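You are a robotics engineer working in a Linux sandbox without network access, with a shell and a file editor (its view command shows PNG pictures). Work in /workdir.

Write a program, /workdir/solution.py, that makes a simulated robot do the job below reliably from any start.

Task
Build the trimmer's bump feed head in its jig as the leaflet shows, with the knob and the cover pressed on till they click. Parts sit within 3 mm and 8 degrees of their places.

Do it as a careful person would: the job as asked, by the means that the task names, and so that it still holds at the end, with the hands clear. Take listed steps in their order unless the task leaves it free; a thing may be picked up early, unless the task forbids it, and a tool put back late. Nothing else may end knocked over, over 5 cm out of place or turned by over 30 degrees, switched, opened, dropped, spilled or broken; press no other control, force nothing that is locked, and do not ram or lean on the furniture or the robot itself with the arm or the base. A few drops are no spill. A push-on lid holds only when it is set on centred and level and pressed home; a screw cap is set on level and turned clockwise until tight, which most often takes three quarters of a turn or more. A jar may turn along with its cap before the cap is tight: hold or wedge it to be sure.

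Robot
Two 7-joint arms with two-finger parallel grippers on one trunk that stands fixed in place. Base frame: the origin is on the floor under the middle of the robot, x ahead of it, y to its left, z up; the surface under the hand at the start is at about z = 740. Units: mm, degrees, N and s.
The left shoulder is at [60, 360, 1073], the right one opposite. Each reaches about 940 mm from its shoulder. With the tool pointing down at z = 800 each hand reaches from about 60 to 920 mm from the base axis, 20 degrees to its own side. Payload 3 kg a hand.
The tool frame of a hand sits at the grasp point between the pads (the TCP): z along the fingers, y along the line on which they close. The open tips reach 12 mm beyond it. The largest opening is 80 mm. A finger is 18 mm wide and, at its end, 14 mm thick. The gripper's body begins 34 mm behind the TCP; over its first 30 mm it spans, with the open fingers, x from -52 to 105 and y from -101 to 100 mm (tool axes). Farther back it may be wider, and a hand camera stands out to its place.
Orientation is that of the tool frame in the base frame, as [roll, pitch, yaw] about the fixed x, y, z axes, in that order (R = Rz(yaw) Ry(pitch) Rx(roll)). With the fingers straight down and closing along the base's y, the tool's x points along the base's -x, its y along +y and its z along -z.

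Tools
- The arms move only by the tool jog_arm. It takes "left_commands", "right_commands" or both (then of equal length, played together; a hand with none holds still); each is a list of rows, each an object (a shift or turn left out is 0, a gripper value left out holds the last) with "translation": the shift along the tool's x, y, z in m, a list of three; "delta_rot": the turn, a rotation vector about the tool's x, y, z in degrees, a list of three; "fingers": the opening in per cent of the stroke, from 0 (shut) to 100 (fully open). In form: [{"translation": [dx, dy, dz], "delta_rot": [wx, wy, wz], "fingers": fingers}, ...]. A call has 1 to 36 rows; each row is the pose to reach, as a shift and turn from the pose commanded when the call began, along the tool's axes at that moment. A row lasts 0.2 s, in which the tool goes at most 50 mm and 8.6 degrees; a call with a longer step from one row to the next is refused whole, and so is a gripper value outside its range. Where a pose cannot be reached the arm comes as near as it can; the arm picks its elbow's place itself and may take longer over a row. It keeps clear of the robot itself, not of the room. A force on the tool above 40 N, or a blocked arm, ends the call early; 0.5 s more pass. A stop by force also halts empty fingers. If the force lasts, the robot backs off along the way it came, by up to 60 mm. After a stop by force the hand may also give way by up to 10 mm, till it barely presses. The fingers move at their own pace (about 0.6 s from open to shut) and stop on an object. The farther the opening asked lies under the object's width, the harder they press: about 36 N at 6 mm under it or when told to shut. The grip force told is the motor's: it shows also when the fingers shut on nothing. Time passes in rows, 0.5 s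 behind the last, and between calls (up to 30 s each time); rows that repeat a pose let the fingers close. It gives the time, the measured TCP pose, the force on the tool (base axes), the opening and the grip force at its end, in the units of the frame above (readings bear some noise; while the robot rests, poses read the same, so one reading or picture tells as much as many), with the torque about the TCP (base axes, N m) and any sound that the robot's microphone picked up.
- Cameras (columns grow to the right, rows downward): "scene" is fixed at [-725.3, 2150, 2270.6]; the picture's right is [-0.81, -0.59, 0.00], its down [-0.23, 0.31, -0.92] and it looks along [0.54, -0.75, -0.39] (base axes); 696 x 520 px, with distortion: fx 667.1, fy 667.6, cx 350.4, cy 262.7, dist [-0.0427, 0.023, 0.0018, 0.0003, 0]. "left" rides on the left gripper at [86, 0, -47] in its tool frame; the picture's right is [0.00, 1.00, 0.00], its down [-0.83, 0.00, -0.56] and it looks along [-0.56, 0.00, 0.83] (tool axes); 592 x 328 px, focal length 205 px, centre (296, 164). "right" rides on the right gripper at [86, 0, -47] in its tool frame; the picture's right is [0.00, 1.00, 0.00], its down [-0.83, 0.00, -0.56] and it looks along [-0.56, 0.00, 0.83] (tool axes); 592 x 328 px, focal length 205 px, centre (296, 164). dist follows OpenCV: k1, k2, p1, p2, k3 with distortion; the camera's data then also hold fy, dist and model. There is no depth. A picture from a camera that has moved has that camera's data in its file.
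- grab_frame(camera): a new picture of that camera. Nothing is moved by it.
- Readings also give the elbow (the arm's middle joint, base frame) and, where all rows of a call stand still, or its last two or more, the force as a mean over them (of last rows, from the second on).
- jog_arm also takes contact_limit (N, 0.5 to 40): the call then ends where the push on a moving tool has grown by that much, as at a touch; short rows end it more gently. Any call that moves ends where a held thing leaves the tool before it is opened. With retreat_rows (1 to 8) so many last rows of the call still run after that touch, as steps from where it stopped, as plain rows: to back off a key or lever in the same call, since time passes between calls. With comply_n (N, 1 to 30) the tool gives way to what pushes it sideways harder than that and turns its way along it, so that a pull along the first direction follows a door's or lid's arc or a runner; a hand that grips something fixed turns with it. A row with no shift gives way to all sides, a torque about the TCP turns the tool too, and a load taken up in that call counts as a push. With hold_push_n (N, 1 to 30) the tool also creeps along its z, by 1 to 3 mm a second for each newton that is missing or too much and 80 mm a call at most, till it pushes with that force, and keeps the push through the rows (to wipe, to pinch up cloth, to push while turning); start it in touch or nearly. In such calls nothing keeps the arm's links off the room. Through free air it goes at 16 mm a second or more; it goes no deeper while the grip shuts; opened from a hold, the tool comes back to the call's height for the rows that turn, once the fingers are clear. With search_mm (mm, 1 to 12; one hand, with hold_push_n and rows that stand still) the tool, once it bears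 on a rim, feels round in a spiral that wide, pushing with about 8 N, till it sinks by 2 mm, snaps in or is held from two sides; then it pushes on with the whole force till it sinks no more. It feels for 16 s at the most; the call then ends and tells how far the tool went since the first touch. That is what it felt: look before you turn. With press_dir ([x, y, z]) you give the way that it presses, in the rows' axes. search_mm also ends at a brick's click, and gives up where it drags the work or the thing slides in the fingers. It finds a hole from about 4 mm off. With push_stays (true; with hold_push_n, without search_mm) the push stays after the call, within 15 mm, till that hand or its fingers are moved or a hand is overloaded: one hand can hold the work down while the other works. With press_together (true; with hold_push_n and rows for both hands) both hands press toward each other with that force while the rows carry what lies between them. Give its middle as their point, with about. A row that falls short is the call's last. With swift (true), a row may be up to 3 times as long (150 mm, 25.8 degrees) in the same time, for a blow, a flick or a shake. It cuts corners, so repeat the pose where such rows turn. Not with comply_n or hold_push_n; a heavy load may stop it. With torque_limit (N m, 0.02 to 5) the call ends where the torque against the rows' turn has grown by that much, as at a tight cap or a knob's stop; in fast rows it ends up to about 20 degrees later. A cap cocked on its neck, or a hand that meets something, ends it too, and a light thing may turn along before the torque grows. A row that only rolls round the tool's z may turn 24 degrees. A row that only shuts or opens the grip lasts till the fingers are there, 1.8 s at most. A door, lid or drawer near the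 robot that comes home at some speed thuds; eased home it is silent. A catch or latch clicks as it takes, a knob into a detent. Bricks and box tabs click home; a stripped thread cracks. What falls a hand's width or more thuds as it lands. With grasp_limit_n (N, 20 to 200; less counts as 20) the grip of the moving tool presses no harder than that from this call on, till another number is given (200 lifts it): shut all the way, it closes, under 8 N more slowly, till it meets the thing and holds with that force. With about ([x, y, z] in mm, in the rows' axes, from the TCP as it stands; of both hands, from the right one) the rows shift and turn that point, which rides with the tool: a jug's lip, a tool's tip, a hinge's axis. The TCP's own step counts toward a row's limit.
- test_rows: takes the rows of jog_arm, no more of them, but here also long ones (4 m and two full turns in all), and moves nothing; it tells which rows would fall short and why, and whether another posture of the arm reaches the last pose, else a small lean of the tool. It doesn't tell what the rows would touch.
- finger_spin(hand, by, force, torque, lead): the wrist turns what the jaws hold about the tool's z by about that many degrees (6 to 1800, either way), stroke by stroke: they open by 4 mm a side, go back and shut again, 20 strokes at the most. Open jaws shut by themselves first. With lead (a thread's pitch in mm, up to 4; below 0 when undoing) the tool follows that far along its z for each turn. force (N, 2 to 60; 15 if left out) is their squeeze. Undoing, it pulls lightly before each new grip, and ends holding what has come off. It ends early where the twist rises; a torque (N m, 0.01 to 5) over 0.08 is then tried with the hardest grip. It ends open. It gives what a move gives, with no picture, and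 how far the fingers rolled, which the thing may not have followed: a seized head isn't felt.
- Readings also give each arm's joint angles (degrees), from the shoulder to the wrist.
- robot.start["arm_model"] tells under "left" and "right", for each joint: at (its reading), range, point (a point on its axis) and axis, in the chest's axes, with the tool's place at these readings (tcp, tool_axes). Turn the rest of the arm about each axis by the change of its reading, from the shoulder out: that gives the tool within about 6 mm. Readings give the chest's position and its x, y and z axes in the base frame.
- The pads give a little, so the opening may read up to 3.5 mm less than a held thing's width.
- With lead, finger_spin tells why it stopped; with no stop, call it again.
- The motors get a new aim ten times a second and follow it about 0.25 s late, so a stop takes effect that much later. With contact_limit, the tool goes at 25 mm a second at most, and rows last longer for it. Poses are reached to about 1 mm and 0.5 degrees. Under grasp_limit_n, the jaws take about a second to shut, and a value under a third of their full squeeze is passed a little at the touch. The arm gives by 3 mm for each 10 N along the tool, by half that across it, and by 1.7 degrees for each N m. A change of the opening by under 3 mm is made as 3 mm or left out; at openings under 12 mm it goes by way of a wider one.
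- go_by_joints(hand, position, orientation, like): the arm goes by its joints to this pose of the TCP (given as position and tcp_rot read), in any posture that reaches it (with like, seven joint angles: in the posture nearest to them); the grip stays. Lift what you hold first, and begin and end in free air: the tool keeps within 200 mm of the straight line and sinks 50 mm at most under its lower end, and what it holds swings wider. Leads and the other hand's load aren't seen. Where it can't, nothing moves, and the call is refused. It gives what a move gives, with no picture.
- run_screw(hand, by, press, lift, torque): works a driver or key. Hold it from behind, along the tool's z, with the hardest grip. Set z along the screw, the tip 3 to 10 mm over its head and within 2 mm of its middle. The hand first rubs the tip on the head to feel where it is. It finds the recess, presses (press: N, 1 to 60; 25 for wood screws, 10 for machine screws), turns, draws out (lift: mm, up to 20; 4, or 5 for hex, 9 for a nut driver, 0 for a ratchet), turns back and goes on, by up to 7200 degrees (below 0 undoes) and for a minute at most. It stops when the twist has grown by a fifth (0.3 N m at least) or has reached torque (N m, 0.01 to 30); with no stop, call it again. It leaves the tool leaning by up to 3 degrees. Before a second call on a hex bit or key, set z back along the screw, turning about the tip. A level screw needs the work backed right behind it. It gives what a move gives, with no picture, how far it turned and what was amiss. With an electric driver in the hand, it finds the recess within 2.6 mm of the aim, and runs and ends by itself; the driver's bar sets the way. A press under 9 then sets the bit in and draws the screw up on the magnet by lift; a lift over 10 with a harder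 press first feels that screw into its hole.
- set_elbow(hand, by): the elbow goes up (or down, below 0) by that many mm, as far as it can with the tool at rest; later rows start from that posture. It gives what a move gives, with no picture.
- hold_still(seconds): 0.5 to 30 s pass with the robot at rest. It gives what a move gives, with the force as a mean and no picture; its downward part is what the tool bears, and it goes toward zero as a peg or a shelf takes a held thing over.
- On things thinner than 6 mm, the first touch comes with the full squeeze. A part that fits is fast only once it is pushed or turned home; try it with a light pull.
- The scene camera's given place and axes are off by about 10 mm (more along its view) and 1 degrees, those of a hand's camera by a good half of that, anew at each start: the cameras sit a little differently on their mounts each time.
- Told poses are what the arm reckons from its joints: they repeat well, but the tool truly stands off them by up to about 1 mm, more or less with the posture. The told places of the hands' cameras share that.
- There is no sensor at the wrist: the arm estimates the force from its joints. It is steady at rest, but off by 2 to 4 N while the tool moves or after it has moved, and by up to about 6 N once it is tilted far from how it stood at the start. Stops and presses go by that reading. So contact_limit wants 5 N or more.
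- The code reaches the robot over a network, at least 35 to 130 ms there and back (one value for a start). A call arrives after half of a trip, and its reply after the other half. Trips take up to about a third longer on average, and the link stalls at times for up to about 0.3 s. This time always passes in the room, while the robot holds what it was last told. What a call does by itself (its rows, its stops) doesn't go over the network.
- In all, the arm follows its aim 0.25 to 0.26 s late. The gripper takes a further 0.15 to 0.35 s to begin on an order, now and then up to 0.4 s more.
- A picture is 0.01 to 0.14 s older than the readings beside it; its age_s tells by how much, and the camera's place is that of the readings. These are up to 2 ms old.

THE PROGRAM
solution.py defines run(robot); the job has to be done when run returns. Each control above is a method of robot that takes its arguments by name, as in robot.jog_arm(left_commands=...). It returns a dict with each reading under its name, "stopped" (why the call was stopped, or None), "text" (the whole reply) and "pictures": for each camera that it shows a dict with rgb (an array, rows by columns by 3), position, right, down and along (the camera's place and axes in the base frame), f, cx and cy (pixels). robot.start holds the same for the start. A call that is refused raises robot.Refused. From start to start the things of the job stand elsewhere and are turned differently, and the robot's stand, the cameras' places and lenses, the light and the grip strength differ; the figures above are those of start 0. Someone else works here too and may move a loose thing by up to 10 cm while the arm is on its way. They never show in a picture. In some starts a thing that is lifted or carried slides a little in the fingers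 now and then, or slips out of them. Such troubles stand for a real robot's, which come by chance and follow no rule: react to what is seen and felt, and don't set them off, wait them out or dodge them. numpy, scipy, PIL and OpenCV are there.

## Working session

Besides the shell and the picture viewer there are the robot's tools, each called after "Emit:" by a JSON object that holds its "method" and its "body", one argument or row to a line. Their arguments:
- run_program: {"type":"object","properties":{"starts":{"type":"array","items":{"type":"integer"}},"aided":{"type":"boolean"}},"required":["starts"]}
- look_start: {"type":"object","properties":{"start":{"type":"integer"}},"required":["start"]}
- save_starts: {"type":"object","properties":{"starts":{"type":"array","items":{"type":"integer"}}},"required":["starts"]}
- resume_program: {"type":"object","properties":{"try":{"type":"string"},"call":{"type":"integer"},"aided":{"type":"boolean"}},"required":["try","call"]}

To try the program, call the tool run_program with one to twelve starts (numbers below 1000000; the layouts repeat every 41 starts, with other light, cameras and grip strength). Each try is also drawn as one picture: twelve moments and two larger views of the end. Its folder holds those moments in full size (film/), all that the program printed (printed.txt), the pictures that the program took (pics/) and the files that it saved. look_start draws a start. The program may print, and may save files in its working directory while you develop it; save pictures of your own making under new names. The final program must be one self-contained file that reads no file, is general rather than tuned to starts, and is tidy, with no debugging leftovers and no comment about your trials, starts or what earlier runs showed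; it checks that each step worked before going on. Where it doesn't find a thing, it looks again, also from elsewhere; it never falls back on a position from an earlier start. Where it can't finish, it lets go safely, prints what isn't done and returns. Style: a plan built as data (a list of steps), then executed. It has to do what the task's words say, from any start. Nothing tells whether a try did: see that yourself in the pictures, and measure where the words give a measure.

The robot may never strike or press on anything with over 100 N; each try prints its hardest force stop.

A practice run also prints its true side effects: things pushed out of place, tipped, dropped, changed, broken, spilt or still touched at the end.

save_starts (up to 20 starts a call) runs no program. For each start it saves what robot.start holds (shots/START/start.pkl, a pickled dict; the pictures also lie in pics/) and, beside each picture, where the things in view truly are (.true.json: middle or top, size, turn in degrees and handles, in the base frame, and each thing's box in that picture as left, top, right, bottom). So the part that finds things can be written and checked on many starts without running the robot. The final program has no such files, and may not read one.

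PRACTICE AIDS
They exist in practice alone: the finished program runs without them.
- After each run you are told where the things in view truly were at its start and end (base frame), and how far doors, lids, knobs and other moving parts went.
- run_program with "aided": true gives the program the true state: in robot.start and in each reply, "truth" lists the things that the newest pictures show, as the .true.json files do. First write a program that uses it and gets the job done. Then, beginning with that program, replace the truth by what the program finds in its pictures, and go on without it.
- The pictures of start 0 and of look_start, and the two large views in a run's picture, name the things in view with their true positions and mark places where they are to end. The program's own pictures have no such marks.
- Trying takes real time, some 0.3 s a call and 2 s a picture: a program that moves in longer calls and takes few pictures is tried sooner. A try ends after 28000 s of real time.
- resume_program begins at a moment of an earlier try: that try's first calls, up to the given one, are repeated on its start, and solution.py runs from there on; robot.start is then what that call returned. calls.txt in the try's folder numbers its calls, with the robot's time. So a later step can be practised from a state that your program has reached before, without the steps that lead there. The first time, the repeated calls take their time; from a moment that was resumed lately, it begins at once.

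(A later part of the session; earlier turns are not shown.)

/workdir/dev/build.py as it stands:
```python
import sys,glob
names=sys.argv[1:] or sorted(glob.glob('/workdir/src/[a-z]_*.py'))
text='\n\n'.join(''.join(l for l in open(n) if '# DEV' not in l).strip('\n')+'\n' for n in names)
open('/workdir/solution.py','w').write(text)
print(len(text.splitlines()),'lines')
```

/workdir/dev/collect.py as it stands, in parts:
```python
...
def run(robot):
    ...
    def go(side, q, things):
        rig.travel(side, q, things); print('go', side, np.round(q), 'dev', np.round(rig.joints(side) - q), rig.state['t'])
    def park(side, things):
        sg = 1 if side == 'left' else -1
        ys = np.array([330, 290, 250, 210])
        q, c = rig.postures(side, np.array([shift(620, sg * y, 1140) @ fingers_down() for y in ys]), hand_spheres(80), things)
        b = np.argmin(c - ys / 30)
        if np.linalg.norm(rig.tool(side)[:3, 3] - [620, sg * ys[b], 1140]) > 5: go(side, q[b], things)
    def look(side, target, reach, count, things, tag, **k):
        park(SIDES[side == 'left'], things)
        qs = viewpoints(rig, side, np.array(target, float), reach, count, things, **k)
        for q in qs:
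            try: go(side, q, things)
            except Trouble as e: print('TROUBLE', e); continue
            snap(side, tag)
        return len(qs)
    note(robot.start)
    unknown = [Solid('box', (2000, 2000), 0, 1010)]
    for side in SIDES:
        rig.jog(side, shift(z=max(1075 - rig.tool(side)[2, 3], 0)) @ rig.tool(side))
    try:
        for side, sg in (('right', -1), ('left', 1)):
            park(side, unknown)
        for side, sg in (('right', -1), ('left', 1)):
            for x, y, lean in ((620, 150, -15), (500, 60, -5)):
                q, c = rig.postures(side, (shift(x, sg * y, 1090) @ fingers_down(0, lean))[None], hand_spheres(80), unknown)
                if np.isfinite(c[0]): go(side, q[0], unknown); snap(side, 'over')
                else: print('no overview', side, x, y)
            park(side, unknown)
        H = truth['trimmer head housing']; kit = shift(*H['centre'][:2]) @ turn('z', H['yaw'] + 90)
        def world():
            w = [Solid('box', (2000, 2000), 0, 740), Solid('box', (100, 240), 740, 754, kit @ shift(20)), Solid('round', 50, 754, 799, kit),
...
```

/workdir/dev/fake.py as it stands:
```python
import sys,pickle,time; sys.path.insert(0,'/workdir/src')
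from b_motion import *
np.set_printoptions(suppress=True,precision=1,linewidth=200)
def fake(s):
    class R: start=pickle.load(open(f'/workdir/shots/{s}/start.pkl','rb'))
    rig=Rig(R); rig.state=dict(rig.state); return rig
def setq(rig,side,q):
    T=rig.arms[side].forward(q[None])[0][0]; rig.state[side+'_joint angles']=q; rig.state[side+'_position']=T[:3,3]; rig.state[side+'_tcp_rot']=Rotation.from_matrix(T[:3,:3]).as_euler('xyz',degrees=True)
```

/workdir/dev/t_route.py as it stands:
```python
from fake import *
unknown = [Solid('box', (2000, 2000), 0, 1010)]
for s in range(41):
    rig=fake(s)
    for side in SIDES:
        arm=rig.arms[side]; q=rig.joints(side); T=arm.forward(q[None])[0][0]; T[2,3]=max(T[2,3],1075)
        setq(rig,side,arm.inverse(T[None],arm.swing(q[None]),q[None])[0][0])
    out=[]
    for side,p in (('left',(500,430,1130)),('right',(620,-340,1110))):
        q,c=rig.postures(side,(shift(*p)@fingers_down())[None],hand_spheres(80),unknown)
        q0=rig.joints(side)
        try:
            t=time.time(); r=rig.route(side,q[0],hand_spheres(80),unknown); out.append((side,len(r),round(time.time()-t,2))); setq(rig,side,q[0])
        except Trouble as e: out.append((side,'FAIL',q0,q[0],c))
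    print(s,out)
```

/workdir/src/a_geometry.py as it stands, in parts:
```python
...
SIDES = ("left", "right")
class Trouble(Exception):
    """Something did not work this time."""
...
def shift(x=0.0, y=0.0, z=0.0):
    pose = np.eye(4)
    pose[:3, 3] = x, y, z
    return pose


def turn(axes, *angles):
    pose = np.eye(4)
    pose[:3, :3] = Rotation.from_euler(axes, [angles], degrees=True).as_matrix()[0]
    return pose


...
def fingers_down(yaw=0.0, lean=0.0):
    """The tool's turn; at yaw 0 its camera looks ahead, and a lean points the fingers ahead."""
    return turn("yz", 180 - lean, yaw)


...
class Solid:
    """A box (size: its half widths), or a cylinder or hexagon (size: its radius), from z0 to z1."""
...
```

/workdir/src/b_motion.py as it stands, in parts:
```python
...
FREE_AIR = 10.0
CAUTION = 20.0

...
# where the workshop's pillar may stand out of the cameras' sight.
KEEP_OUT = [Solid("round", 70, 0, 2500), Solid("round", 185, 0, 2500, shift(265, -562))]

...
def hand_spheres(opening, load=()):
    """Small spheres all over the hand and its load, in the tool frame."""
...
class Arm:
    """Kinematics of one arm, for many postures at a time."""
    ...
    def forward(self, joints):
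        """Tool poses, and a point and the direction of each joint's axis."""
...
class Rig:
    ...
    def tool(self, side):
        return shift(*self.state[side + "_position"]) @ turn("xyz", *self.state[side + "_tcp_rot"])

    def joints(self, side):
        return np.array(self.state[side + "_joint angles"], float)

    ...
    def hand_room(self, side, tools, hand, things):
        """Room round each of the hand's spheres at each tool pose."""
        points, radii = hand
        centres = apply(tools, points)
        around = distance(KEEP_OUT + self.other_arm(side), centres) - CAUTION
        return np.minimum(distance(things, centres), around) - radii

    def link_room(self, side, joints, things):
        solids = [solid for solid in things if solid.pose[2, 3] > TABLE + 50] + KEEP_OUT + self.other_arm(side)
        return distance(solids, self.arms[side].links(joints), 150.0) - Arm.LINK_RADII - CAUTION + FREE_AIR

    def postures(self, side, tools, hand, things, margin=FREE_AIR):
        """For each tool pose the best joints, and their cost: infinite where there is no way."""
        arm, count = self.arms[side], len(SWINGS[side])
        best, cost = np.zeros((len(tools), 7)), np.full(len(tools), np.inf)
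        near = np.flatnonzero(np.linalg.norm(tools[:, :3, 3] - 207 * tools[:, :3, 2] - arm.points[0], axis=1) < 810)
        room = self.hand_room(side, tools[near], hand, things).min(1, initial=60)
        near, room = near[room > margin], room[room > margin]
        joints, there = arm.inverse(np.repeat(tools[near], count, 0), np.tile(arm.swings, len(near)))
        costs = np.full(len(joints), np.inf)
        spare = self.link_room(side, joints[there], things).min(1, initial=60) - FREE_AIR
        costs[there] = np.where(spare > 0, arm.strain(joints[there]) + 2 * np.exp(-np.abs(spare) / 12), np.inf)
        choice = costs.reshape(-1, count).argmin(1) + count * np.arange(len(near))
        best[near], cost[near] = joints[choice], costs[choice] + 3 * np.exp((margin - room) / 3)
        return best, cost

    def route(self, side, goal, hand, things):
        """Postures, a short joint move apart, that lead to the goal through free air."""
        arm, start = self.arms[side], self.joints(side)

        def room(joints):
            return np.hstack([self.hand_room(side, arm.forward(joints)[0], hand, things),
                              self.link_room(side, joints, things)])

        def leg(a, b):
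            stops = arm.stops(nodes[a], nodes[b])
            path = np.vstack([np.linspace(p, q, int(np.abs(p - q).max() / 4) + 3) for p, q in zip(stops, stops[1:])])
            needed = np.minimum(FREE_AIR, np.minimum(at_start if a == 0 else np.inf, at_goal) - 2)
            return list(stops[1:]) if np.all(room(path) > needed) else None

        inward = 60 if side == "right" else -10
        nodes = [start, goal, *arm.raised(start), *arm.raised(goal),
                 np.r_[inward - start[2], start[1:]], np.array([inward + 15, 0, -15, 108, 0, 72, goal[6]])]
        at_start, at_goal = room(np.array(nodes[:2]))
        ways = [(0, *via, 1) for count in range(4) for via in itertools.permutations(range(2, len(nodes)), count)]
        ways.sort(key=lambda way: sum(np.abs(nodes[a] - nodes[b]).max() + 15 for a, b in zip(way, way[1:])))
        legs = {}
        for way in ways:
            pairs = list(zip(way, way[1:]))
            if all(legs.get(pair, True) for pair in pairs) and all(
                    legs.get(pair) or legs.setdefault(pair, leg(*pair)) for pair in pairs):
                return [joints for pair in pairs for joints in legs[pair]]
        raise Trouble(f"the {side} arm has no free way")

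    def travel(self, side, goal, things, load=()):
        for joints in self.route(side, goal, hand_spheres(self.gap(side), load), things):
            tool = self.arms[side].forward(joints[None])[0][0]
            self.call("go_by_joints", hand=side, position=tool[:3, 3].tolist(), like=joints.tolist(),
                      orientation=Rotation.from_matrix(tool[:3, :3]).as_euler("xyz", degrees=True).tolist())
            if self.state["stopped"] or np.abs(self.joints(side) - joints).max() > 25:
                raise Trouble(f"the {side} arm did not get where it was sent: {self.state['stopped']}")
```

```bash
cd /workdir/dev; cat > t_route2.py <<'EOF'
from fake import *
unknown = [Solid('box', (2000, 2000), 0, 1010)]
rig=fake(0)
side='left'
q,c=rig.postures(side,(shift(500,430,1130)@fingers_down())[None],hand_spheres(80),unknown); setq(rig,side,q[0])
side='right'; arm=rig.arms[side]; hand=hand_spheres(80)
goal=rig.postures(side,(shift(620,-340,1110)@fingers_down())[None],hand,unknown)[0][0]
start=rig.joints(side)
inward=60
nodes=[start,goal,np.r_[inward-start[2],start[1:]],np.array([inward+15,0,-15,108,0,72,goal[6]])]
for a,b in ((0,2),(2,3),(3,1),(2,1)):
    stops=arm.stops(nodes[a],nodes[b])
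    path=np.vstack([np.linspace(p,q,int(np.abs(p-q).max()/4)+3) for p,q in zip(stops,stops[1:])])
    T=arm.forward(path)[0]
    hr=rig.hand_room(side,T,hand,unknown); lr=rig.link_room(side,path,unknown)
    print(a,b)
    for i in range(0,len(path),2): print('  ',path[i],T[i,:3,3],hr[i].min().round(),lr[i].min().round(),lr[i].argmin())
EOF
python3 t_route2.py
```

```text
0 2
   [  6.6 -24.2   7.1 137.9   3.1  66.1  11.7] [ 466.2 -255.4 1107.9] 38.0 -43.0 9
   [ 13.2 -24.2   7.1 137.9   3.1  66.1  11.7] [ 451.5 -209.3 1107.9] 38.0 -18.0 9
   [ 19.8 -24.2   7.1 137.9   3.1  66.1  11.7] [ 431.5 -165.3 1107.9] 38.0 6.0 9
   [ 26.4 -24.2   7.1 137.9   3.1  66.1  11.7] [ 406.6 -123.8 1107.9] 38.0 15.0 3
   [ 29.8 -24.2   7.1 137.9   3.1  66.1  11.7] [ 392.3 -104.2 1107.9] 38.0 12.0 3
   [ 36.4 -24.2   7.1 137.9   3.1  66.1  11.7] [ 360.6  -67.6 1107.9] 38.0 4.0 3
   [ 43.  -24.2   7.1 137.9   3.1  66.1  11.7] [ 324.9  -34.9 1107.9] 38.0 -2.0 3
   [ 49.6 -24.2   7.1 137.9   3.1  66.1  11.7] [ 285.7   -6.6 1107.9] 38.0 -9.0 3
2 3
   [ 52.9 -24.2   7.1 137.9   3.1  66.1  11.7] [ 264.9    5.9 1107.9] 38.0 -12.0 3
   [ 57.3 -19.4   2.7 131.9   2.5  67.3   4.7] [ 278.5   31.  1120.3] 38.0 -20.0 3
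   [ 61.7 -14.5  -1.7 125.9   1.9  68.5  -2.3] [ 293.8   55.3 1129.2] 38.0 -20.0 3
   [ 66.2  -9.7  -6.2 120.    1.2  69.6  -9.2] [ 309.9   79.  1135.2] 38.0 -13.0 3
   [ 70.6  -4.8 -10.6 114.    0.6  70.8 -16.2] [ 325.8  102.5 1139. ] 38.0 0.0 3
   [ 75.    0.  -15.  108.    0.   72.  -23.2] [ 340.6  125.8 1141.6] 38.0 19.0 3
3 1
   [ 75.    0.  -15.  108.    0.   72.  -23.2] [ 340.6  125.8 1141.6] 38.0 19.0 3
   [ 76.8   2.2 -22.1 106.8   2.3  74.1 -23.1] [ 377.2  102.6 1128.8] 38.0 19.0 3
   [ 78.6   4.4 -29.1 105.6   4.6  76.3 -23. ] [ 411.    76.9 1118.3] 38.0 20.0 3
   [ 80.4   6.6 -36.2 104.3   6.9  78.4 -22.9] [ 441.9   49.2 1110.8] 38.0 22.0 3
   [ 82.2   8.8 -43.2 103.1   9.2  80.6 -22.8] [ 469.8   20.  1106.8] 38.0 24.0 3
   [ 84.   11.  -50.3 101.9  11.6  82.7 -22.7] [ 494.8  -10.3 1106.8] 38.0 27.0 3
   [ 85.8  13.1 -57.3 100.7  13.9  84.8 -22.6] [ 516.6  -41.  1111. ] 38.0 30.0 3
   [ 87.6  15.3 -64.4  99.5  16.2  87.  -22.5] [ 535.2  -71.8 1119.8] 38.0 34.0 3
   [ 88.5  16.4 -67.9  98.8  17.3  88.1 -22.5] [ 543.3  -87.  1125.8] 38.0 37.0 3
   [ 87.3  20.6 -74.1 101.3  21.5  85.7 -22.6] [ 570.7 -137.7 1108. ] 38.0 47.0 3
   [ 86.1  24.7 -80.4 103.7  25.6  83.3 -22.8] [ 592.6 -192.8 1098. ] 38.0 57.0 3
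   [ 85.   28.9 -86.6 106.1  29.7  80.9 -23. ] [ 608.6 -250.9 1096.4] 38.0 69.0 3
   [ 83.8  33.1 -92.9 108.5  33.9  78.5 -23.1] [ 618.  -310.3 1103.3] 38.0 49.0 9
2 1
   [ 52.9 -24.2   7.1 137.9   3.1  66.1  11.7] [ 264.9    5.9 1107.9] 38.0 -12.0 3
   [ 51.7 -19.7   1.3 133.    6.   70.5   9.1] [ 305.7   -5.8 1109.7] 38.0 -20.0 3
   [ 50.4 -15.1  -4.5 128.2   9.   74.8   6.5] [ 347.4  -22.6 1110. ] 38.0 -27.0 3
   [ 49.2 -10.6 -10.3 123.3  11.9  79.2   4. ] [ 388.7  -44.6 1109.2] 38.0 -33.0 3
   [ 48.6  -8.3 -13.2 120.9  13.4  81.4   2.7] [ 408.9  -57.5 1108.6] 38.0 -35.0 3
   [ 53.3  -6.1 -20.6 119.7  14.4  82.2   1.6] [ 424.9  -69.2 1098.8] 38.0 -39.0 3
   [ 58.   -3.8 -28.  118.4  15.3  83.1   0.4] [ 440.4  -81.9 1089.2] 38.0 -40.0 3
   [ 62.7  -1.6 -35.5 117.2  16.3  84.   -0.7] [ 455.2  -95.4 1080.6] 38.0 -40.0 3
   [ 67.3   0.6 -42.9 116.   17.3  84.9  -1.8] [ 469.5 -109.7 1073.8] 35.0 -36.0 3
   [ 72.    2.9 -50.4 114.8  18.2  85.7  -3. ] [ 483.1 -124.7 1069.7] 32.0 -31.0 3
   [ 76.7   5.1 -57.8 113.5  19.2  86.6  -4.1] [ 496.1 -140.1 1068.9] 31.0 -25.0 3
   [ 81.4   7.3 -65.3 112.3  20.1  87.5  -5.2] [ 508.2 -155.6 1072.1] 35.0 -17.0 3
   [ 86.1   9.6 -72.7 111.1  21.1  88.4  -6.3] [ 519.5 -171.  1079.7] 38.0 -8.0 3
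   [ 90.8  11.8 -80.1 109.8  22.1  89.2  -7.5] [ 529.5 -185.8 1092. ] 38.0 3.0 3
   [ 95.5  14.  -87.6 108.6  23.   90.1  -8.6] [ 538.  -199.8 1109.3] 38.0 14.0 3
   [ 93.7  17.  -88.8 108.8  24.9  88.3 -10.7] [ 552.  -216.8 1106.5] 38.0 25.0 3
   [ 90.2  23.1 -91.2 109.1  28.6  84.6 -14.9] [ 578.1 -254.3 1103.5] 38.0 43.0 9
   [ 86.7  29.1 -93.6 109.4  32.2  81.  -19. ] [ 601.  -295.7 1104.6] 38.0 40.0 9
   [ 83.2  35.1 -96.  109.8  35.9  77.3 -23.2] [ 620. -340. 1110.] 38.0 37.0 9
```

```bash
cd /workdir; cat tab.py; python3 tab.py | head -120; cat dev/base.py | head -70
```

```text
import json,pickle,sys
rows={}
for s in range(41):
    th={}
    try:
        for c in ['left','right','scene']:
            for t in json.load(open(f'shots/{s}/pics/000_{c}.true.json'))['things']:
                th[(t['name'],tuple(t.get('centre',[])))]=t
    except FileNotFoundError: continue
    for k,t in sorted(th.items()):
        rows.setdefault(t['name'],[]).append((s,t))
for n,l in rows.items():
    if n in ('orange t-shirt',): continue
    print(n)
    print('; '.join(f"{s}:{[int(v) for v in t['centre']]} y{int(t['yaw'])} t{t['tilt']}".replace(', ',',') for s,t in l))
arbor bolt
0:[630,-133,770] y-96 t0; 1:[647,53,746] y178 t83; 2:[802,-120,770] y-169 t0; 3:[779,132,756] y-47 t0; 4:[789,15,756] y79 t0; 5:[691,-203,770] y-38 t0; 6:[563,64,756] y149 t0; 7:[780,-170,770] y-132 t0; 8:[582,-159,760] y-134 t83; 9:[687,-183,770] y176 t0; 10:[644,-204,746] y-177 t83; 11:[641,-178,770] y-62 t0; 12:[703,-190,770] y-37 t0; 13:[750,119,770] y130 t0; 14:[581,-11,756] y153 t0; 15:[615,147,756] y150 t0; 16:[484,-178,756] y6 t0; 17:[585,-183,756] y-90 t0; 18:[660,-74,756] y37 t0; 19:[836,73,770] y116 t0; 20:[572,-148,756] y19 t0; 21:[709,-87,774] y27 t0; 22:[697,107,770] y-14 t0; 23:[709,-111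,770] y-123 t0; 24:[563,-197,756] y151 t0; 25:[834,-66,746] y-94 t83; 26:[626,106,770] y-63 t0; 27:[707,-51,770] y110 t0; 28:[531,48,756] y-49 t0; 29:[676,159,770] y137 t0; 30:[589,-42,756] y-35 t0; 31:[592,-188,770] y-98 t0; 32:[616,201,770] y-170 t0; 33:[878,-172,756] y-45 t0; 34:[605,73,770] y-34 t0; 35:[605,147,756] y-178 t0; 36:[601,222,756] y-149 t0; 37:[683,179,770] y-76 t0; 38:[527,21,756] y119 t0; 39:[770,131,770] y86 t0; 40:[618,-50,770] y-29 t0
bump knob
0:[632,-232,767] y-151 t0; 1:[689,-108,767] y78 t0; 2:[643,-167,761] y-40 t18; 3:[590,-281,767] y-127 t0; 4:[758,-238,761] y-51 t18; 5:[526,15,753] y84 t0; 6:[665,-175,767] y-90 t0; 7:[833,-298,767] y-85 t0; 8:[753,-132,767] y-84 t0; 9:[546,13,762] y179 t20; 10:[633,-24,753] y-80 t0; 11:[596,36,761] y-27 t20; 12:[551,-29,763] y9 t24; 13:[672,-274,767] y-169 t0; 14:[626,-164,767] y-30 t0; 15:[646,18,761] y-88 t20; 16:[481,-73,753] y-170 t0; 17:[641,-215,767] y-157 t0; 18:[628,24,753] y89 t0; 19:[729,-209,767] y-132 t0; 20:[808,129,761] y34 t18; 21:[683,-156,767] y-115 t0; 22:[773,167,767] y2 t0; 23:[465,-146,753] y147 t0; 24:[595,-68,761] y38 t19; 25:[597,-69,762] y-25 t20; 26:[573,-67,753] y13 t0; 27:[596,37,761] y0 t20; 28:[736,-325,762] y28 t23; 29:[668,-75,767] y38 t0; 30:[617,-219,767] y120 t0; 31:[539,-147,753] y178 t0; 32:[583,-128,753] y22 t0; 33:[616,-99,753] y-84 t0; 34:[545,45,767] y-33 t0; 35:[621,-115,767] y37 t0; 36:[796,-96,767] y-156 t0; 37:[582,-36,753] y-117 t0; 38:[604,-297,767] y174 t0; 39:[593,-7,761] y26 t18; 40:[782,-259,767] y-13 t0
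bump spring
0:[606,242,752] y-147 t90; 1:[628,-30,753] y173 t0; 2:[894,126,752] y94 t90; 3:[526,-43,753] y-174 t0; 4:[718,109,767] y-8 t0; 5:[804,64,752] y-99 t90; 6:[569,-164,753] y135 t0; 7:[618,-124,753] y-156 t0; 8:[512,140,753] y-35 t0; 9:[746,-237,767] y-13 t0; 10:[838,-271,767] y-2 t0; 11:[653,213,752] y-9 t90; 12:[521,106,753] y165 t0; 13:[830,-185,767] y117 t0; 14:[798,-48,767] y140 t0; 15:[902,92,752] y89 t90; 16:[525,37,767] y-90 t0; 17:[772,-127,767] y103 t0; 18:[839,111,767] y149 t0; 19:[823,151,767] y108 t0; 20:[658,96,767] y114 t0; 21:[896,289,752] y125 t90; 22:[579,-75,753] y96 t0; 23:[480,-213,753] y74 t0; 24:[800,-225,767] y99 t0; 25:[599,170,753] y-106 t0; 26:[752,162,767] y101 t0; 27:[587,149,753] y45 t0; 28:[652,18,767] y-30 t0; 29:[738,139,767] y-123 t0; 30:[776,154,752] y-178 t90; 31:[623,-142,767] y-10 t0; 32:[602,-19,753] y25 t0; 33:[696,-210,767] y151 t0; 34:[653,104,767] y54 t0; 35:[791,-93,767] y169 t0; 36:[585,-111,752] y88 t90; 37:[568,148,753] y-107 t0; 38:[666,-168,767] y91 t0; 39:[634,-144,767] y141 t0; 40:[646,90,767] y55 t0
line eyelet
0:[583,160,749] y-136 t0; 0:[747,-113,763] y8 t0; 1:[765,137,763] y90 t0; 1:[773,-74,763] y-125 t0; 2:[655,-38,749] y-80 t0; 2:[738,155,763] y71 t0; 3:[662,169,763] y111 t0; 3:[751,84,763] y-171 t0; 4:[540,-157,763] y-162 t0; 4:[665,-172,763] y-69 t0; 5:[542,-158,744] y150 t90; 5:[576,137,763] y46 t0; 6:[596,43,749] y158 t0; 6:[656,-1,763] y-165 t0; 7:[623,-169,749] y-112 t0; 7:[861,-127,763] y-121 t0; 8:[552,30,749] y-88 t90; 8:[571,-52,763] y-132 t0; 9:[674,10,763] y47 t0; 9:[801,66,749] y90 t180; 10:[643,43,744] y-146 t90; 10:[753,51,763] y-109 t0; 11:[691,88,763] y167 t0; 11:[841,92,744] y-92 t90; 12:[641,42,763] y37 t0; 12:[763,158,763] y10 t0; 13:[652,95,744] y-174 t90; 13:[666,141,744] y72 t90; 14:[594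,114,749] y35 t0; 14:[718,157,763] y-48 t0; 15:[616,210,749] y121 t0; 15:[651,-70,749] y62 t0; 16:[470,92,749] y57 t0; 16:[519,73,763] y38 t0; 17:[601,-41,744] y-175 t90; 17:[808,129,763] y147 t0; 18:[713,245,744] y-122 t90; 18:[881,-68,749] y94 t90; 19:[691,-70,744] y-86 t90; 19:[695,41,744] y68 t90; 20:[697,-75,763] y-105 t0; 20:[803,-143,744] y-11 t90; 21:[654,-45,749] y-50 t0; 21:[671,66,763] y30 t0; 22:[808,253,763] y53 t0; 22:[825,144,749] y-129 t0; 23:[476,86,749] y-143 t0; 23:[695,-165,763] y73 t0; 24:[663,1,763] y-173 t0; 24:[783,100,763] y33 t0; 25:[756,157,763] y-40 t0; 25:[774,203,763] y127 t0; 26:[576,113,749] y-146 t0; 26:[752,-48,763] y88 t0; 27:[749,-67,763] y105 t0; 27:[798,296,744] y88 t90; 28:[519,172,749] y-58 t0; 28:[635,180,749] y-116 t0; 29:[642,263,749] y17 t0; 29:[675,242,763] y12 t0; 30:[716,-19,763] y-149 t0; 30:[822,135,749] y143 t90; 31:[628,196,744] y-177 t90; 31:[663,27,763] y-95 t0; 32:[599,-71,744] y44 t90; 32:[599,98,749] y-133 t0; 33:[611,139,749] y12 t0; 33:[729,188,744] y-16 t90; 34:[509,-259,744] y-92 t90; 34:[511,-231,744] y-171 t90; 35:[571,141,749] y-180 t0; 35:[692,244,744] y91 t90; 36:[608,127,749] y-165 t0; 36:[693,99,763] y-172 t0; 37:[780,185,763] y-75 t0; 37:[828,254,749] y-159 t0; 38:[570,-133,763] y-9 t0; 38:[777,136,749] y151 t0; 39:[581,-64,749] y-107 t0; 39:[592,72,749] y-89 t90; 40:[587,103,749] y-42 t0; 40:[599,201,744] y-179 t90
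trimmer head cover
0:[745,-200,769] y-90 t0; 1:[795,-150,769] y-90 t0; 2:[795,-200,769] y-90 t0; 3:[695,-250,769] y-90 t0; 4:[573,219,756] y-84 t19; 5:[715,-325,755] y-89 t11; 6:[745,-250,769] y-90 t0; 7:[720,-268,763] y6 t11; 8:[573,-247,760] y94 t8; 9:[627,-301,760] y-39 t8; 10:[756,-321,754] y90 t3; 11:[775,-188,763] y-74 t11; 12:[617,-247,768] y170 t2; 13:[795,-300,769] y-90 t0; 14:[745,-150,769] y-90 t0; 15:[795,-200,769] y-90 t0; 16:[550,-281,760] y104 t8; 17:[745,-200,769] y-90 t0; 18:[714,-180,767] y-152 t0; 19:[845,-250,769] y-90 t0; 20:[655,200,769] y90 t0; 21:[795,-150,769] y-90 t0; 22:[745,-150,769] y-90 t0; 23:[645,-250,769] y-90 t0; 24:[655,-290,767] y-14 t0; 25:[745,-150,769] y-90 t0; 26:[745,-150,769] y-90 t0; 27:[645,-181,761] y131 t8; 28:[601,-275,760] y-167 t8; 29:[708,-200,760] y179 t8; 30:[672,-336,767] y-105 t0; 31:[695,-250,769] y-90 t0; 32:[745,-200,769] y-90 t0; 33:[795,-250,769] y-90 t0; 34:[679,195,760] y-159 t8; 35:[745,-200,769] y-90 t0; 36:[652,-207,761] y108 t8; 37:[745,-150,769] y-90 t0; 38:[695,-250,769] y-90 t0; 39:[745,-200,769] y-90 t0; 40:[647,-236,760] y-77 t8
trimmer head housing
0:[695,-20,776] y-90 t0; 1:[745,30,776] y-90 t0; 2:[745,-20,776] y-90 t0; 3:[645,-70,776] y-90 t0; 4:[655,-30,776] y90 t0; 5:[645,-70,776] y-90 t0; 6:[695,-70,776] y-90 t0; 7:[745,-70,776] y-90 t0; 8:[645,-70,776] y-90 t0; 9:[645,-70,776] y-90 t0; 10:[745,-70,776] y-90 t0; 11:[695,-70,776] y-90 t0; 12:[645,-70,776] y-90 t0; 13:[745,-120,776] y-90 t0; 14:[695,30,776] y-90 t0; 15:[745,-20,776] y-90 t0; 16:[595,-70,776] y-90 t0; 17:[695,-20,776] y-90 t0; 18:[745,-20,776] y-90 t0; 19:[795,-70,776] y-90 t0; 20:[705,20,776] y90 t0; 21:[745,30,776] y-90 t0; 22:[695,30,776] y-90 t0; 23:[595,-70,776] y-90 t0; 24:[695,-120,776] y-90 t0; 25:[695,30,776] y-90 t0; 26:[695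,30,776] y-90 t0; 27:[695,30,776] y-90 t0; 28:[645,-70,776] y-90 t0; 29:[745,30,776] y-90 t0; 30:[695,-120,776] y-90 t0; 31:[645,-70,776] y-90 t0; 32:[695,-20,776] y-90 t0; 33:[745,-70,776] y-90 t0; 34:[655,-30,776] y90 t0; 35:[695,-20,776] y-90 t0; 36:[695,-20,776] y-90 t0; 37:[695,30,776] y-90 t0; 38:[645,-70,776] y-90 t0; 39:[695,-20,776] y-90 t0; 40:[695,-20,776] y-90 t0
trimmer head kit board
0:[715,-20,758] y-90 t0; 2:[765,-20,758] y-90 t0; 3:[665,-70,758] y-90 t0; 4:[635,-30,758] y90 t0; 5:[665,-70,758] y-90 t0; 6:[715,-70,758] y-90 t0; 8:[665,-70,758] y-90 t0; 9:[665,-70,758] y-90 t0; 10:[765,-70,758] y-90 t0; 11:[715,-70,758] y-90 t0; 12:[665,-70,758] y-90 t0; 13:[765,-120,758] y-90 t0; 14:[715,30,758] y-90 t0; 15:[765,-20,758] y-90 t0; 16:[615,-70,758] y-90 t0; 17:[715,-20,758] y-90 t0; 18:[765,-20,758] y-90 t0; 20:[685,20,758] y90 t0; 21:[765,30,758] y-90 t0; 22:[715,30,758] y-90 t0; 23:[615,-70,758] y-90 t0; 24:[715,-120,758] y-90 t0; 25:[715,30,758] y-90 t0; 26:[715,30,758] y-90 t0; 27:[715,30,758] y-90 t0; 28:[665,-70,758] y-90 t0; 30:[715,-120,758] y-90 t0; 31:[665,-70,758] y-90 t0; 33:[765,-70,758] y-90 t0; 34:[635,-30,758] y90 t0; 35:[715,-20,758] y-90 t0; 36:[715,-20,758] y-90 t0; 37:[715,30,758] y-90 t0; 38:[665,-70,758] y-90 t0; 39:[715,-20,758] y-90 t0; 40:[715,-20,758] y-90 t0
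wound line spool
0:[576,13,758] y118 t0; 1:[813,286,768] y-111 t17; 2:[634,151,766] y6 t13; 3:[516,122,758] y-137 t0; 4:[600,-210,772] y90 t0; 5:[746,186,768] y7 t17; 6:[750,110,772] y-90 t0; 7:[841,187,768] y-5 t16; 8:[690,183,769] y-43 t19; 9:[534,168,766] y112 t13; 10:[803,160,772] y-127 t0; 11:[750,110,772] y-90 t0; 12:[700,110,772] y-90 t0; 13:[771,7,772] y82 t0; 14:[587,192,766] y114 t13; 15:[800,160,772] y-90 t0; 16:[610,44,772] y113 t0; 17:[747,214,772] y-42 t0; 18:[770,201,772] y-179 t0; 19:[670,110,758] y-153 t0; 20:[641,-211,772] y-178 t0; 21:[614,173,758] y72 t0; 22:[572,247,758] y-151 t0; 23:[685,145,772] y-69 t0; 24:[584,50,766] y-29 t13; 25:[771,285,769] y-133 t18; 26:[568,207,758] y33 t0; 27:[750,210,772] y-90 t0; 28:[700,110,772] y-90 t0; 29:[800,210,772] y-90 t0; 30:[565,92,758] y142 t0; 31:[700,110,772] y-90 t0; 32:[750,160,772] y-90 t0; 33:[800,110,772] y-90 t0; 34:[600,-210,772] y90 t0; 35:[782,118,772] y60 t0; 36:[732,206,772] y-79 t0; 37:[582,258,766] y73 t12; 38:[575,179,769] y67 t19; 39:[565,152,758] y-90 t0; 40:[715,197,772] y-134 t0
bump feed head leaflet
3:[904,-47,873] y-90 t0; 4:[362,-29,873] y97 t0; 12:[892,-50,873] y-93 t0; 16:[878,-58,873] y-86 t0; 20:[436,4,873] y89 t0; 23:[871,-61,873] y-92 t0; 27:[939,53,873] y-91 t0; 28:[899,-61,873] y-88 t0; 31:[916,-57,873] y-86 t0; 34:[400,-45,873] y90 t0; 38:[938,-58,873] y-93 t0; 40:[949,-14,873] y-90 t0
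import time, pickle
import numpy as np, cv2
from scipy.spatial.transform import Rotation as Rot

def down(yaw=0.0, lean=0.0):
    """fingers down; yaw 0: camera on the robot's side looking ahead; lean>0 points the fingers forward"""
    return Rot.from_euler('z',yaw,degrees=True).as_matrix() @ Rot.from_euler('y',-lean,degrees=True).as_matrix() @ np.diag([-1.,1,-1])

class Bot:
    def __init__(s, robot):
        s.r=robot; s.last=robot.start; s.n=0; s.log=[]
    def pose(s,h):
        return np.array(s.last[h+'_position'],float), Rot.from_euler('xyz',s.last[h+'_tcp_rot'],degrees=True).as_matrix()
    def move(s,h,p=None,R=None,fingers=None,step=35,rstep=7,hold=0,**kw):
        p0,R0=s.pose(h)
        p=p0 if p is None else np.array(p,float); R=R0 if R is None else R
        d=R0.T@(p-p0); w=Rot.from_matrix(R0.T@R).as_rotvec(degrees=True)
        n=int(max(1,np.ceil(np.linalg.norm(d)/step),np.ceil(np.linalg.norm(w)/rstep)))
        if n+hold>36:
            k=30/n
            s.move(h,p0+(p-p0)*k,R0@Rot.from_rotvec(w*k,degrees=True).as_matrix(),fingers,step,rstep,**kw)
            return s.move(h,p,R,fingers,step,rstep,hold,**kw)
        rows=[]
        for i in list(range(1,n+1))+[n]*hold:
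            row={'translation':list(d*i/n/1000),'delta_rot':list(w*i/n)}
            if fingers is not None: row['fingers']=fingers
            rows.append(row)
        s.last=s.r.jog_arm(**{h+'_commands':rows},**kw)
        p1,R1=s.pose(h)
        print('move',h,np.round(p,1),'err',np.round(p1-p,1),np.round(Rot.from_matrix(R.T@R1).as_rotvec(degrees=True),1),'F',s.last[h+'_force'],'gap',s.last[h+'_finger_gap'],s.last['stopped'],'t',s.last['t'])
        return s.last
    def snap(s,h,name):
        r=s.r.grab_frame(camera=h)
        pic=dict(r['pictures'][h]); pic['truth']=r.get('truth'); 
        if h!='scene': pic['tcp']=s.pose(h)
        pic={k:pic[k] for k in pic}
        pickle.dump(pic,open(f'v_{name}.pkl','wb'))
        cv2.imwrite(f'v_{name}.png',np.asarray(pic['rgb'])[:,:,::-1])
        return pic
    def cam_to(s,h,target,dist,R):
        """put the camera's axis through target"""
        c=np.array([86,0,-47.]); a=np.array([-0.5635,0,0.8262])
        return s.move(h,np.array(target)-R@(c+a*dist),R)
    def fine(s,h,p,R,n=4,tol=0.25):
        for i in range(n):
            s.move(h,p,R)
            if np.abs(s.pose(h)[0]-p).max()<tol: break
    def grip(s,h,mm,**kw):
        s.last=s.r.jog_arm(**{h+'_commands':[{'fingers':mm/0.8}]},**kw)
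        print('grip',mm,'gap',s.last[h+'_finger_gap'],'force',s.last[h+'_finger_force'],'F',s.last[h+'_force'],s.last['stopped'],s.last['t'])
    def extra(s):
        keys=('t:','left_','right_','chest','left joints','right joints')
        print('   >>',[l for l in s.last['text'].split('\n') if not l.startswith(keys)])
    def truth(s,cam,name):
        r=s.r.grab_frame(camera=cam)
        l=[t for t in r['truth'] if name in t['name']]
        for t in l: print('   truth',t['name'],t['centre'],t['yaw'],t['tilt'],t['foot_top_z'])
        return l
```

```bash
cd /workdir; python3 - <<'EOF'
import re
p='src/b_motion.py'; s=open(p).read()
s=s.replace('Solid("round", 185, 0, 2500, shift(265, -562))]','Solid("hexagon", 200, 0, 2500, shift(293, -559) @ turn("z", 45))]')
s=s.replace('CAUTION = 20.0','CAUTION = 15.0').replace('inward = 60 if','inward = 45 if')
open(p,'w').write(s)
EOF
cd dev; python3 t_route.py | cut -c1-200
```

```text
0 [('left', 1, 0.02), ('right', 'FAIL', array([  6.6, -24.2,   7.1, 137.9,   3.1,  66.1,  11.7]), array([ 83.2,  35.1, -96. , 109.8,  35.9,  77.3, -23.2]), array([1.5]))]
1 [('left', 1, 0.02), ('right', 4, 0.09)]
2 [('left', 1, 0.02), ('right', 4, 0.09)]
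3 [('left', 1, 0.02), ('right', 4, 0.11)]
4 [('left', 1, 0.02), ('right', 'FAIL', array([ 11.8, -18.7,   7.4, 138. ,   2.8,  60.4,  17.4]), array([ 83.1,  35.1, -96. , 109.8,  35.9,  77.3, -23.2]), array([1.5]))]
5 [('left', 1, 0.02), ('right', 4, 0.13)]
6 [('left', 1, 0.02), ('right', 4, 0.2)]
7 [('left', 1, 0.02), ('right', 'FAIL', array([  0.1, -12.7,  -0.1, 132.2,   0.1,  60.5,   0.1]), array([ 83.2,  35.1, -96. , 109.8,  35.9,  77.3, -23.2]), array([1.5]))]
8 [('left', 1, 0.02), ('right', 4, 0.13)]
9 [('left', 1, 0.02), ('right', 4, 0.14)]
10 [('left', 1, 0.02), ('right', 4, 0.12)]
11 [('left', 1, 0.02), ('right', 'FAIL', array([  3.2, -22.6,   4.7, 137. ,   1.9,  65.6,   6.7]), array([ 83.1,  35.1, -96. , 109.7,  35.9,  77.3, -23.2]), array([1.5]))]
12 [('left', 1, 0.02), ('right', 'FAIL', array([  6.5, -26.1,   5.6, 143.1,   2.8,  62.8,  10.3]), array([ 83.2,  35.1, -96. , 109.8,  35.9,  77.3, -23.2]), array([1.5]))]
13 [('left', 1, 0.02), ('right', 4, 0.13)]
14 [('left', 1, 0.02), ('right', 'FAIL', array([ 17. , -21.5,   6.8, 139.9,   2.8,  61.5,  22. ]), array([ 83.1,  35.1, -96. , 109.8,  35.9,  77.3, -23.2]), array([1.5]))]
15 [('left', 1, 0.02), ('right', 4, 0.12)]
16 [('left', 2, 0.02), ('right', 'FAIL', array([ 10.2, -20.9,   5.5, 140.1,   2.2,  60.8,  14.2]), array([ 83.2,  35.1, -96. , 109.8,  35.9,  77.3, -23.2]), array([1.5]))]
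17 [('left', 1, 0.03), ('right', 4, 0.08)]
18 [('left', 1, 0.02), ('right', 4, 0.09)]
19 [('left', 1, 0.02), ('right', 'FAIL', array([  9.3, -21.6,   6.1, 140.6,   2.6,  60.8,  13.8]), array([ 83.1,  35.1, -96. , 109.8,  35.9,  77.3, -23.2]), array([1.5]))]
20 [('left', 1, 0.03), ('right', 4, 0.11)]
21 [('left', 1, 0.02), ('right', 4, 0.08)]
22 [('left', 1, 0.02), ('right', 2, 0.02)]
23 [('left', 2, 0.02), ('right', 4, 0.12)]
24 [('left', 1, 0.02), ('right', 'FAIL', array([  0.5, -20.1,   4.2, 139.4,   1.7,  60.6,   3.7]), array([ 83.1,  35.1, -95.9, 109.7,  35.9,  77.3, -23.2]), array([1.5]))]
25 [('left', 1, 0.02), ('right', 3, 0.07)]
26 [('left', 1, 0.02), ('right', 4, 0.12)]
27 [('left', 1, 0.02), ('right', 'FAIL', array([  9.1, -22.8,   7.2, 141.7,   3.1,  60.9,  14.2]), array([ 83.2,  35.1, -96. , 109.8,  35.9,  77.3, -23.2]), array([1.5]))]
28 [('left', 1, 0.02), ('right', 4, 0.09)]
29 [('left', 1, 0.02), ('right', 4, 0.27)]
30 [('left', 1, 0.02), ('right', 'FAIL', array([  9.6, -20.6,   6.7, 139.7,   2.7,  60.8,  14.5]), array([ 83.1,  35.1, -95.9, 109.7,  35.9,  77.3, -23.2]), array([1.5]))]
31 [('left', 1, 0.02), ('right', 4, 0.11)]
32 [('left', 1, 0.02), ('right', 4, 0.12)]
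33 [('left', 1, 0.02), ('right', 4, 0.11)]
34 [('left', 2, 0.02), ('right', 4, 0.09)]
35 [('left', 1, 0.02), ('right', 4, 0.09)]
36 [('left', 1, 0.02), ('right', 4, 0.25)]
37 [('left', 1, 0.02), ('right', 3, 0.1)]
38 [('left', 1, 0.02), ('right', 3, 0.07)]
39 [('left', 1, 0.02), ('right', 3, 0.07)]
40 [('left', 1, 0.02), ('right', 3, 0.02)]
```

```bash
cd /workdir/dev; sed -i 's/inward=60/inward=45/' t_route2.py; python3 t_route2.py | head -32
```

```text
0 2
   [  6.6 -24.2   7.1 137.9   3.1  66.1  11.7] [ 466.2 -255.4 1107.9] 42.0 -41.0 9
   [ 13.6 -24.2   7.1 137.9   3.1  66.1  11.7] [ 450.6 -207.  1107.9] 42.0 -16.0 9
   [ 20.5 -24.2   7.1 137.9   3.1  66.1  11.7] [ 429.1 -160.8 1107.9] 42.0 8.0 9
   [ 27.5 -24.2   7.1 137.9   3.1  66.1  11.7] [ 402.3 -117.6 1107.9] 42.0 31.0 9
   [ 34.4 -24.2   7.1 137.9   3.1  66.1  11.7] [ 370.4  -77.9 1107.9] 42.0 34.0 3
2 3
   [ 37.9 -24.2   7.1 137.9   3.1  66.1  11.7] [ 352.7  -59.6 1107.9] 42.0 31.0 3
   [ 42.3 -19.4   2.7 131.9   2.5  67.3   4.7] [ 372.3  -38.9 1120.3] 42.0 19.0 3
   [ 46.7 -14.5  -1.7 125.9   1.9  68.5  -2.3] [ 393.4  -19.4 1129.2] 42.0 12.0 3
   [ 51.2  -9.7  -6.2 120.    1.2  69.6  -9.2] [ 415.1   -0.6 1135.2] 42.0 8.0 3
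   [ 55.6  -4.8 -10.6 114.    0.6  70.8 -16.2] [ 436.5   17.9 1139. ] 42.0 9.0 3
   [ 60.    0.  -15.  108.    0.   72.  -23.2] [ 456.8   36.6 1141.6] 42.0 14.0 3
3 1
   [ 60.    0.  -15.  108.    0.   72.  -23.2] [ 456.8   36.6 1141.6] 42.0 14.0 3
   [ 62.8   2.2 -22.1 106.8   2.3  74.1 -23.1] [ 479.8   12.1 1128.8] 42.0 12.0 3
   [ 65.6   4.4 -29.1 105.6   4.6  76.3 -23. ] [ 500.3  -13.3 1118.3] 42.0 11.0 3
   [ 68.4   6.6 -36.2 104.3   6.9  78.4 -22.9] [ 518.7  -39.2 1110.8] 42.0 12.0 3
   [ 71.2   8.8 -43.2 103.1   9.2  80.6 -22.8] [ 534.8  -65.2 1106.8] 42.0 14.0 3
   [ 74.   11.  -50.3 101.9  11.6  82.7 -22.7] [ 548.9  -91.1 1106.8] 42.0 17.0 3
   [ 76.8  13.1 -57.3 100.7  13.9  84.8 -22.6] [ 560.9 -116.4 1111. ] 42.0 22.0 3
   [ 79.6  15.3 -64.4  99.5  16.2  87.  -22.5] [ 570.7 -140.7 1119.8] 42.0 28.0 3
   [ 81.   16.4 -67.9  98.8  17.3  88.1 -22.5] [ 574.8 -152.4 1125.8] 42.0 32.0 3
   [ 81.5  20.6 -74.1 101.3  21.5  85.7 -22.6] [ 590.6 -190.7 1108. ] 42.0 42.0 3
   [ 82.   24.7 -80.4 103.7  25.6  83.3 -22.8] [ 603.4 -232.  1098. ] 42.0 54.0 3
   [ 82.5  28.9 -86.6 106.1  29.7  80.9 -23. ] [ 612.9 -274.9 1096.4] 42.0 60.0 9
   [ 82.9  33.1 -92.9 108.5  33.9  78.5 -23.1] [ 618.6 -318.4 1103.3] 42.0 41.0 11
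2 1
   [ 37.9 -24.2   7.1 137.9   3.1  66.1  11.7] [ 352.7  -59.6 1107.9] 42.0 31.0 3
   [ 38.1 -19.7   1.3 133.    6.   70.5   9.1] [ 382.   -73.4 1109.7] 42.0 20.0 3
   [ 38.3 -15.1  -4.5 128.2   9.   74.8   6.5] [ 412.   -90.6 1110. ] 42.0 9.0 3
   [ 38.5 -10.6 -10.3 123.3  11.9  79.2   4. ] [ 441.6 -111.3 1109.2] 42.0 -1.0 3
```

```bash
cd /workdir; python3 - <<'EOF'
p='src/b_motion.py'; s=open(p).read()
s=s.replace('- Arm.LINK_RADII - CAUTION + FREE_AIR','- Arm.LINK_RADII')
s=s.replace('.min(1, initial=60) - FREE_AIR\n        costs[there]','.min(1, initial=60) - CAUTION\n        costs[there]')
open(p,'w').write(s)
EOF
grep -n "CAUTION" src/b_motion.py; cd dev; python3 t_route.py | cut -c1-200 | grep -c FAIL
```

```text
8:CAUTION = 15.0
184:        around = distance(KEEP_OUT + self.other_arm(side), centres) - CAUTION
200:        spare = self.link_room(side, joints[there], things).min(1, initial=60) - CAUTION
0
```

```bash
cd /workdir; python3 - <<'EOF'
p='dev/collect.py'; s=open(p).read()
a=s.index("    def park(side, things):"); b=s.index("    def look(")
s=s[:a]+'''    def park(side, things):
        spots = np.array([(500, 430, 1130), (450, 430, 1130), (500, 380, 1140)] if side == 'left' else [(620, -340, 1110), (600, -300, 1130), (560, -260, 1140)], float)
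        q, c = rig.postures(side, np.array([shift(*p) @ fingers_down() for p in spots]), hand_spheres(80), things)
        b = np.argmax(np.isfinite(c))
        if not np.isfinite(c[b]): raise Trouble('no park')
        if np.linalg.norm(rig.tool(side)[:3, 3] - spots[b]) > 5: go(side, q[b], things)
'''+s[b:]
s=s.replace("""        for side, sg in (('right', -1), ('left', 1)):
            park(side, unknown)
""","""        for side in SIDES:
            park(side, unknown)
""")
s=s.replace("rig.travel(side, q, things); print('go', side, np.round(q), 'dev', np.round(rig.joints(side) - q), rig.state['t'])","rig.travel(side, q, things)\n        if np.abs(rig.joints(side) - q).max() > 6: print('go', side, np.round(q), 'dev', np.round(rig.joints(side) - q), rig.state['t'])")
open(p,'w').write(s)
EOF
python3 dev/build.py src/a_geometry.py src/b_motion.py src/c_vision.py dev/collect.py
```

```text
578 lines
```

Emit:
{"method": "run_program", "body": {
  "starts": [123,127],
  "aided": true
}}

```text
start 123: the program ran to its end; ended at 175 s after 113 calls; force stops 0; side effects: none; picture: runs/015_start123/film.png
truly, at the start (base frame, mm): arbor bolt middle [630.0, -133.0, 770.0], turned -96.0 degrees; line eyelet middle [747.0, -113.0, 763.0], turned 8.0 degrees; line eyelet middle [583.0, 160.0, 749.0], turned -136.0 degrees; bump spring middle [606.0, 242.0, 752.0], turned -147.0 degrees; wound line spool middle [576.0, 13.0, 758.0], turned 118.0 degrees; bump knob middle [632.0, -232.0, 767.0], turned -151.0 degrees; trimmer head cover middle [745.0, -200.0, 769.0], turned -90.0 degrees; orange t-shirt middle [684.0, -422.0, 777.0], its own corners (two of the hem, then the upper outer ends) [[612.0, -421.0, 741.0], [683.0, -408.0, 742.0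], [736.0, -511.0, 741.0], [635.0, -348.0, 742.0]], the middle of its top edge [773.0, -433.0, 745.0], 18% lying open; trimmer head housing middle [695.0, -20.0, 776.0], turned -90.0 degrees; trimmer head kit board middle [715.0, -20.0, 758.0], turned -90.0 degrees
truly, at the end (base frame, mm): arbor bolt middle [630.0, -133.0, 770.0], turned -96.0 degrees; line eyelet middle [747.0, -113.0, 763.0], turned 8.0 degrees; line eyelet middle [583.0, 160.0, 749.0], turned -136.0 degrees; bump spring middle [606.0, 242.0, 752.0], turned -147.0 degrees; wound line spool middle [576.0, 13.0, 758.0], turned 118.0 degrees; bump knob middle [632.0, -232.0, 767.0], turned -151.0 degrees; trimmer head cover middle [745.0, -200.0, 769.0], turned -90.0 degrees; trimmer head housing middle [695.0, -20.0, 776.0], turned -90.0 degrees; trimmer head kit board middle [715.0, -20.0, 758.0], turned -90.0 degrees; orange t-shirt middle [684.0, -422.0, 777.0], its own corners (two of the hem, then the upper outer ends) [[612.0, -421.0, 741.0], [683.0, -408.0, 742.0], [736.0, -511.0, 741.0], [635.0, -348.0, 742.0]], the middle of its top edge [773.0, -433.0, 745.0], 18% lying open

start 127: the program ran to its end; ended at 166 s after 109 calls; force stops 0; side effects: none; picture: runs/015_start127/film.png
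truly, at the start (base frame, mm): arbor bolt middle [789.0, 15.0, 756.0], turned 79.0 degrees; line eyelet middle [665.0, -172.0, 763.0], turned -69.0 degrees; line eyelet middle [540.0, -157.0, 763.0], turned -162.0 degrees; bump spring middle [718.0, 109.0, 767.0], turned -8.0 degrees; wound line spool middle [600.0, -210.0, 772.0], turned 90.0 degrees; bump knob middle [758.0, -238.0, 761.0], turned -51.0 degrees; trimmer head cover middle [573.0, 219.0, 756.0], turned -84.0 degrees; bump feed head leaflet middle [362.0, -29.0, 873.0], turned 97.0 degrees; orange t-shirt middle [666.0, 372.0, 777.0], its own corners (two of the hem, then the upper outer ends) [[737.0, 371.0, 741.0], [667.0, 358.0, 742.0], [614.0, 461.0, 741.0], [715.0, 297.0, 742.0]], the middle of its top edge [577.0, 383.0, 745.0], 18% lying open; trimmer head housing middle [655.0, -30.0, 776.0], turned 90.0 degrees; trimmer head kit board middle [635.0, -30.0, 758.0], turned 90.0 degrees
truly, at the end (base frame, mm): arbor bolt middle [789.0, 15.0, 756.0], turned 79.0 degrees; line eyelet middle [665.0, -172.0, 763.0], turned -69.0 degrees; line eyelet middle [540.0, -157.0, 763.0], turned -162.0 degrees; bump spring middle [718.0, 109.0, 767.0], turned -8.0 degrees; wound line spool middle [600.0, -210.0, 772.0], turned 90.0 degrees; bump knob middle [758.0, -238.0, 761.0], turned -51.0 degrees; trimmer head cover middle [573.0, 219.0, 756.0], turned -84.0 degrees; orange t-shirt middle [666.0, 372.0, 777.0], its own corners (two of the hem, then the upper outer ends) [[737.0, 371.0, 741.0], [667.0, 358.0, 742.0], [614.0, 461.0, 741.0], [715.0, 297.0, 742.0]], the middle of its top edge [577.0, 383.0, 745.0], 18% lying open; trimmer head kit board middle [635.0, -30.0, 758.0], turned 90.0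 degrees; trimmer head housing middle [655.0, -30.0, 776.0], turned 90.0 degrees; bump feed head leaflet middle [362.0, -29.0, 873.0], turned 97.0 degrees
TROUBLE the left arm has no free way
```

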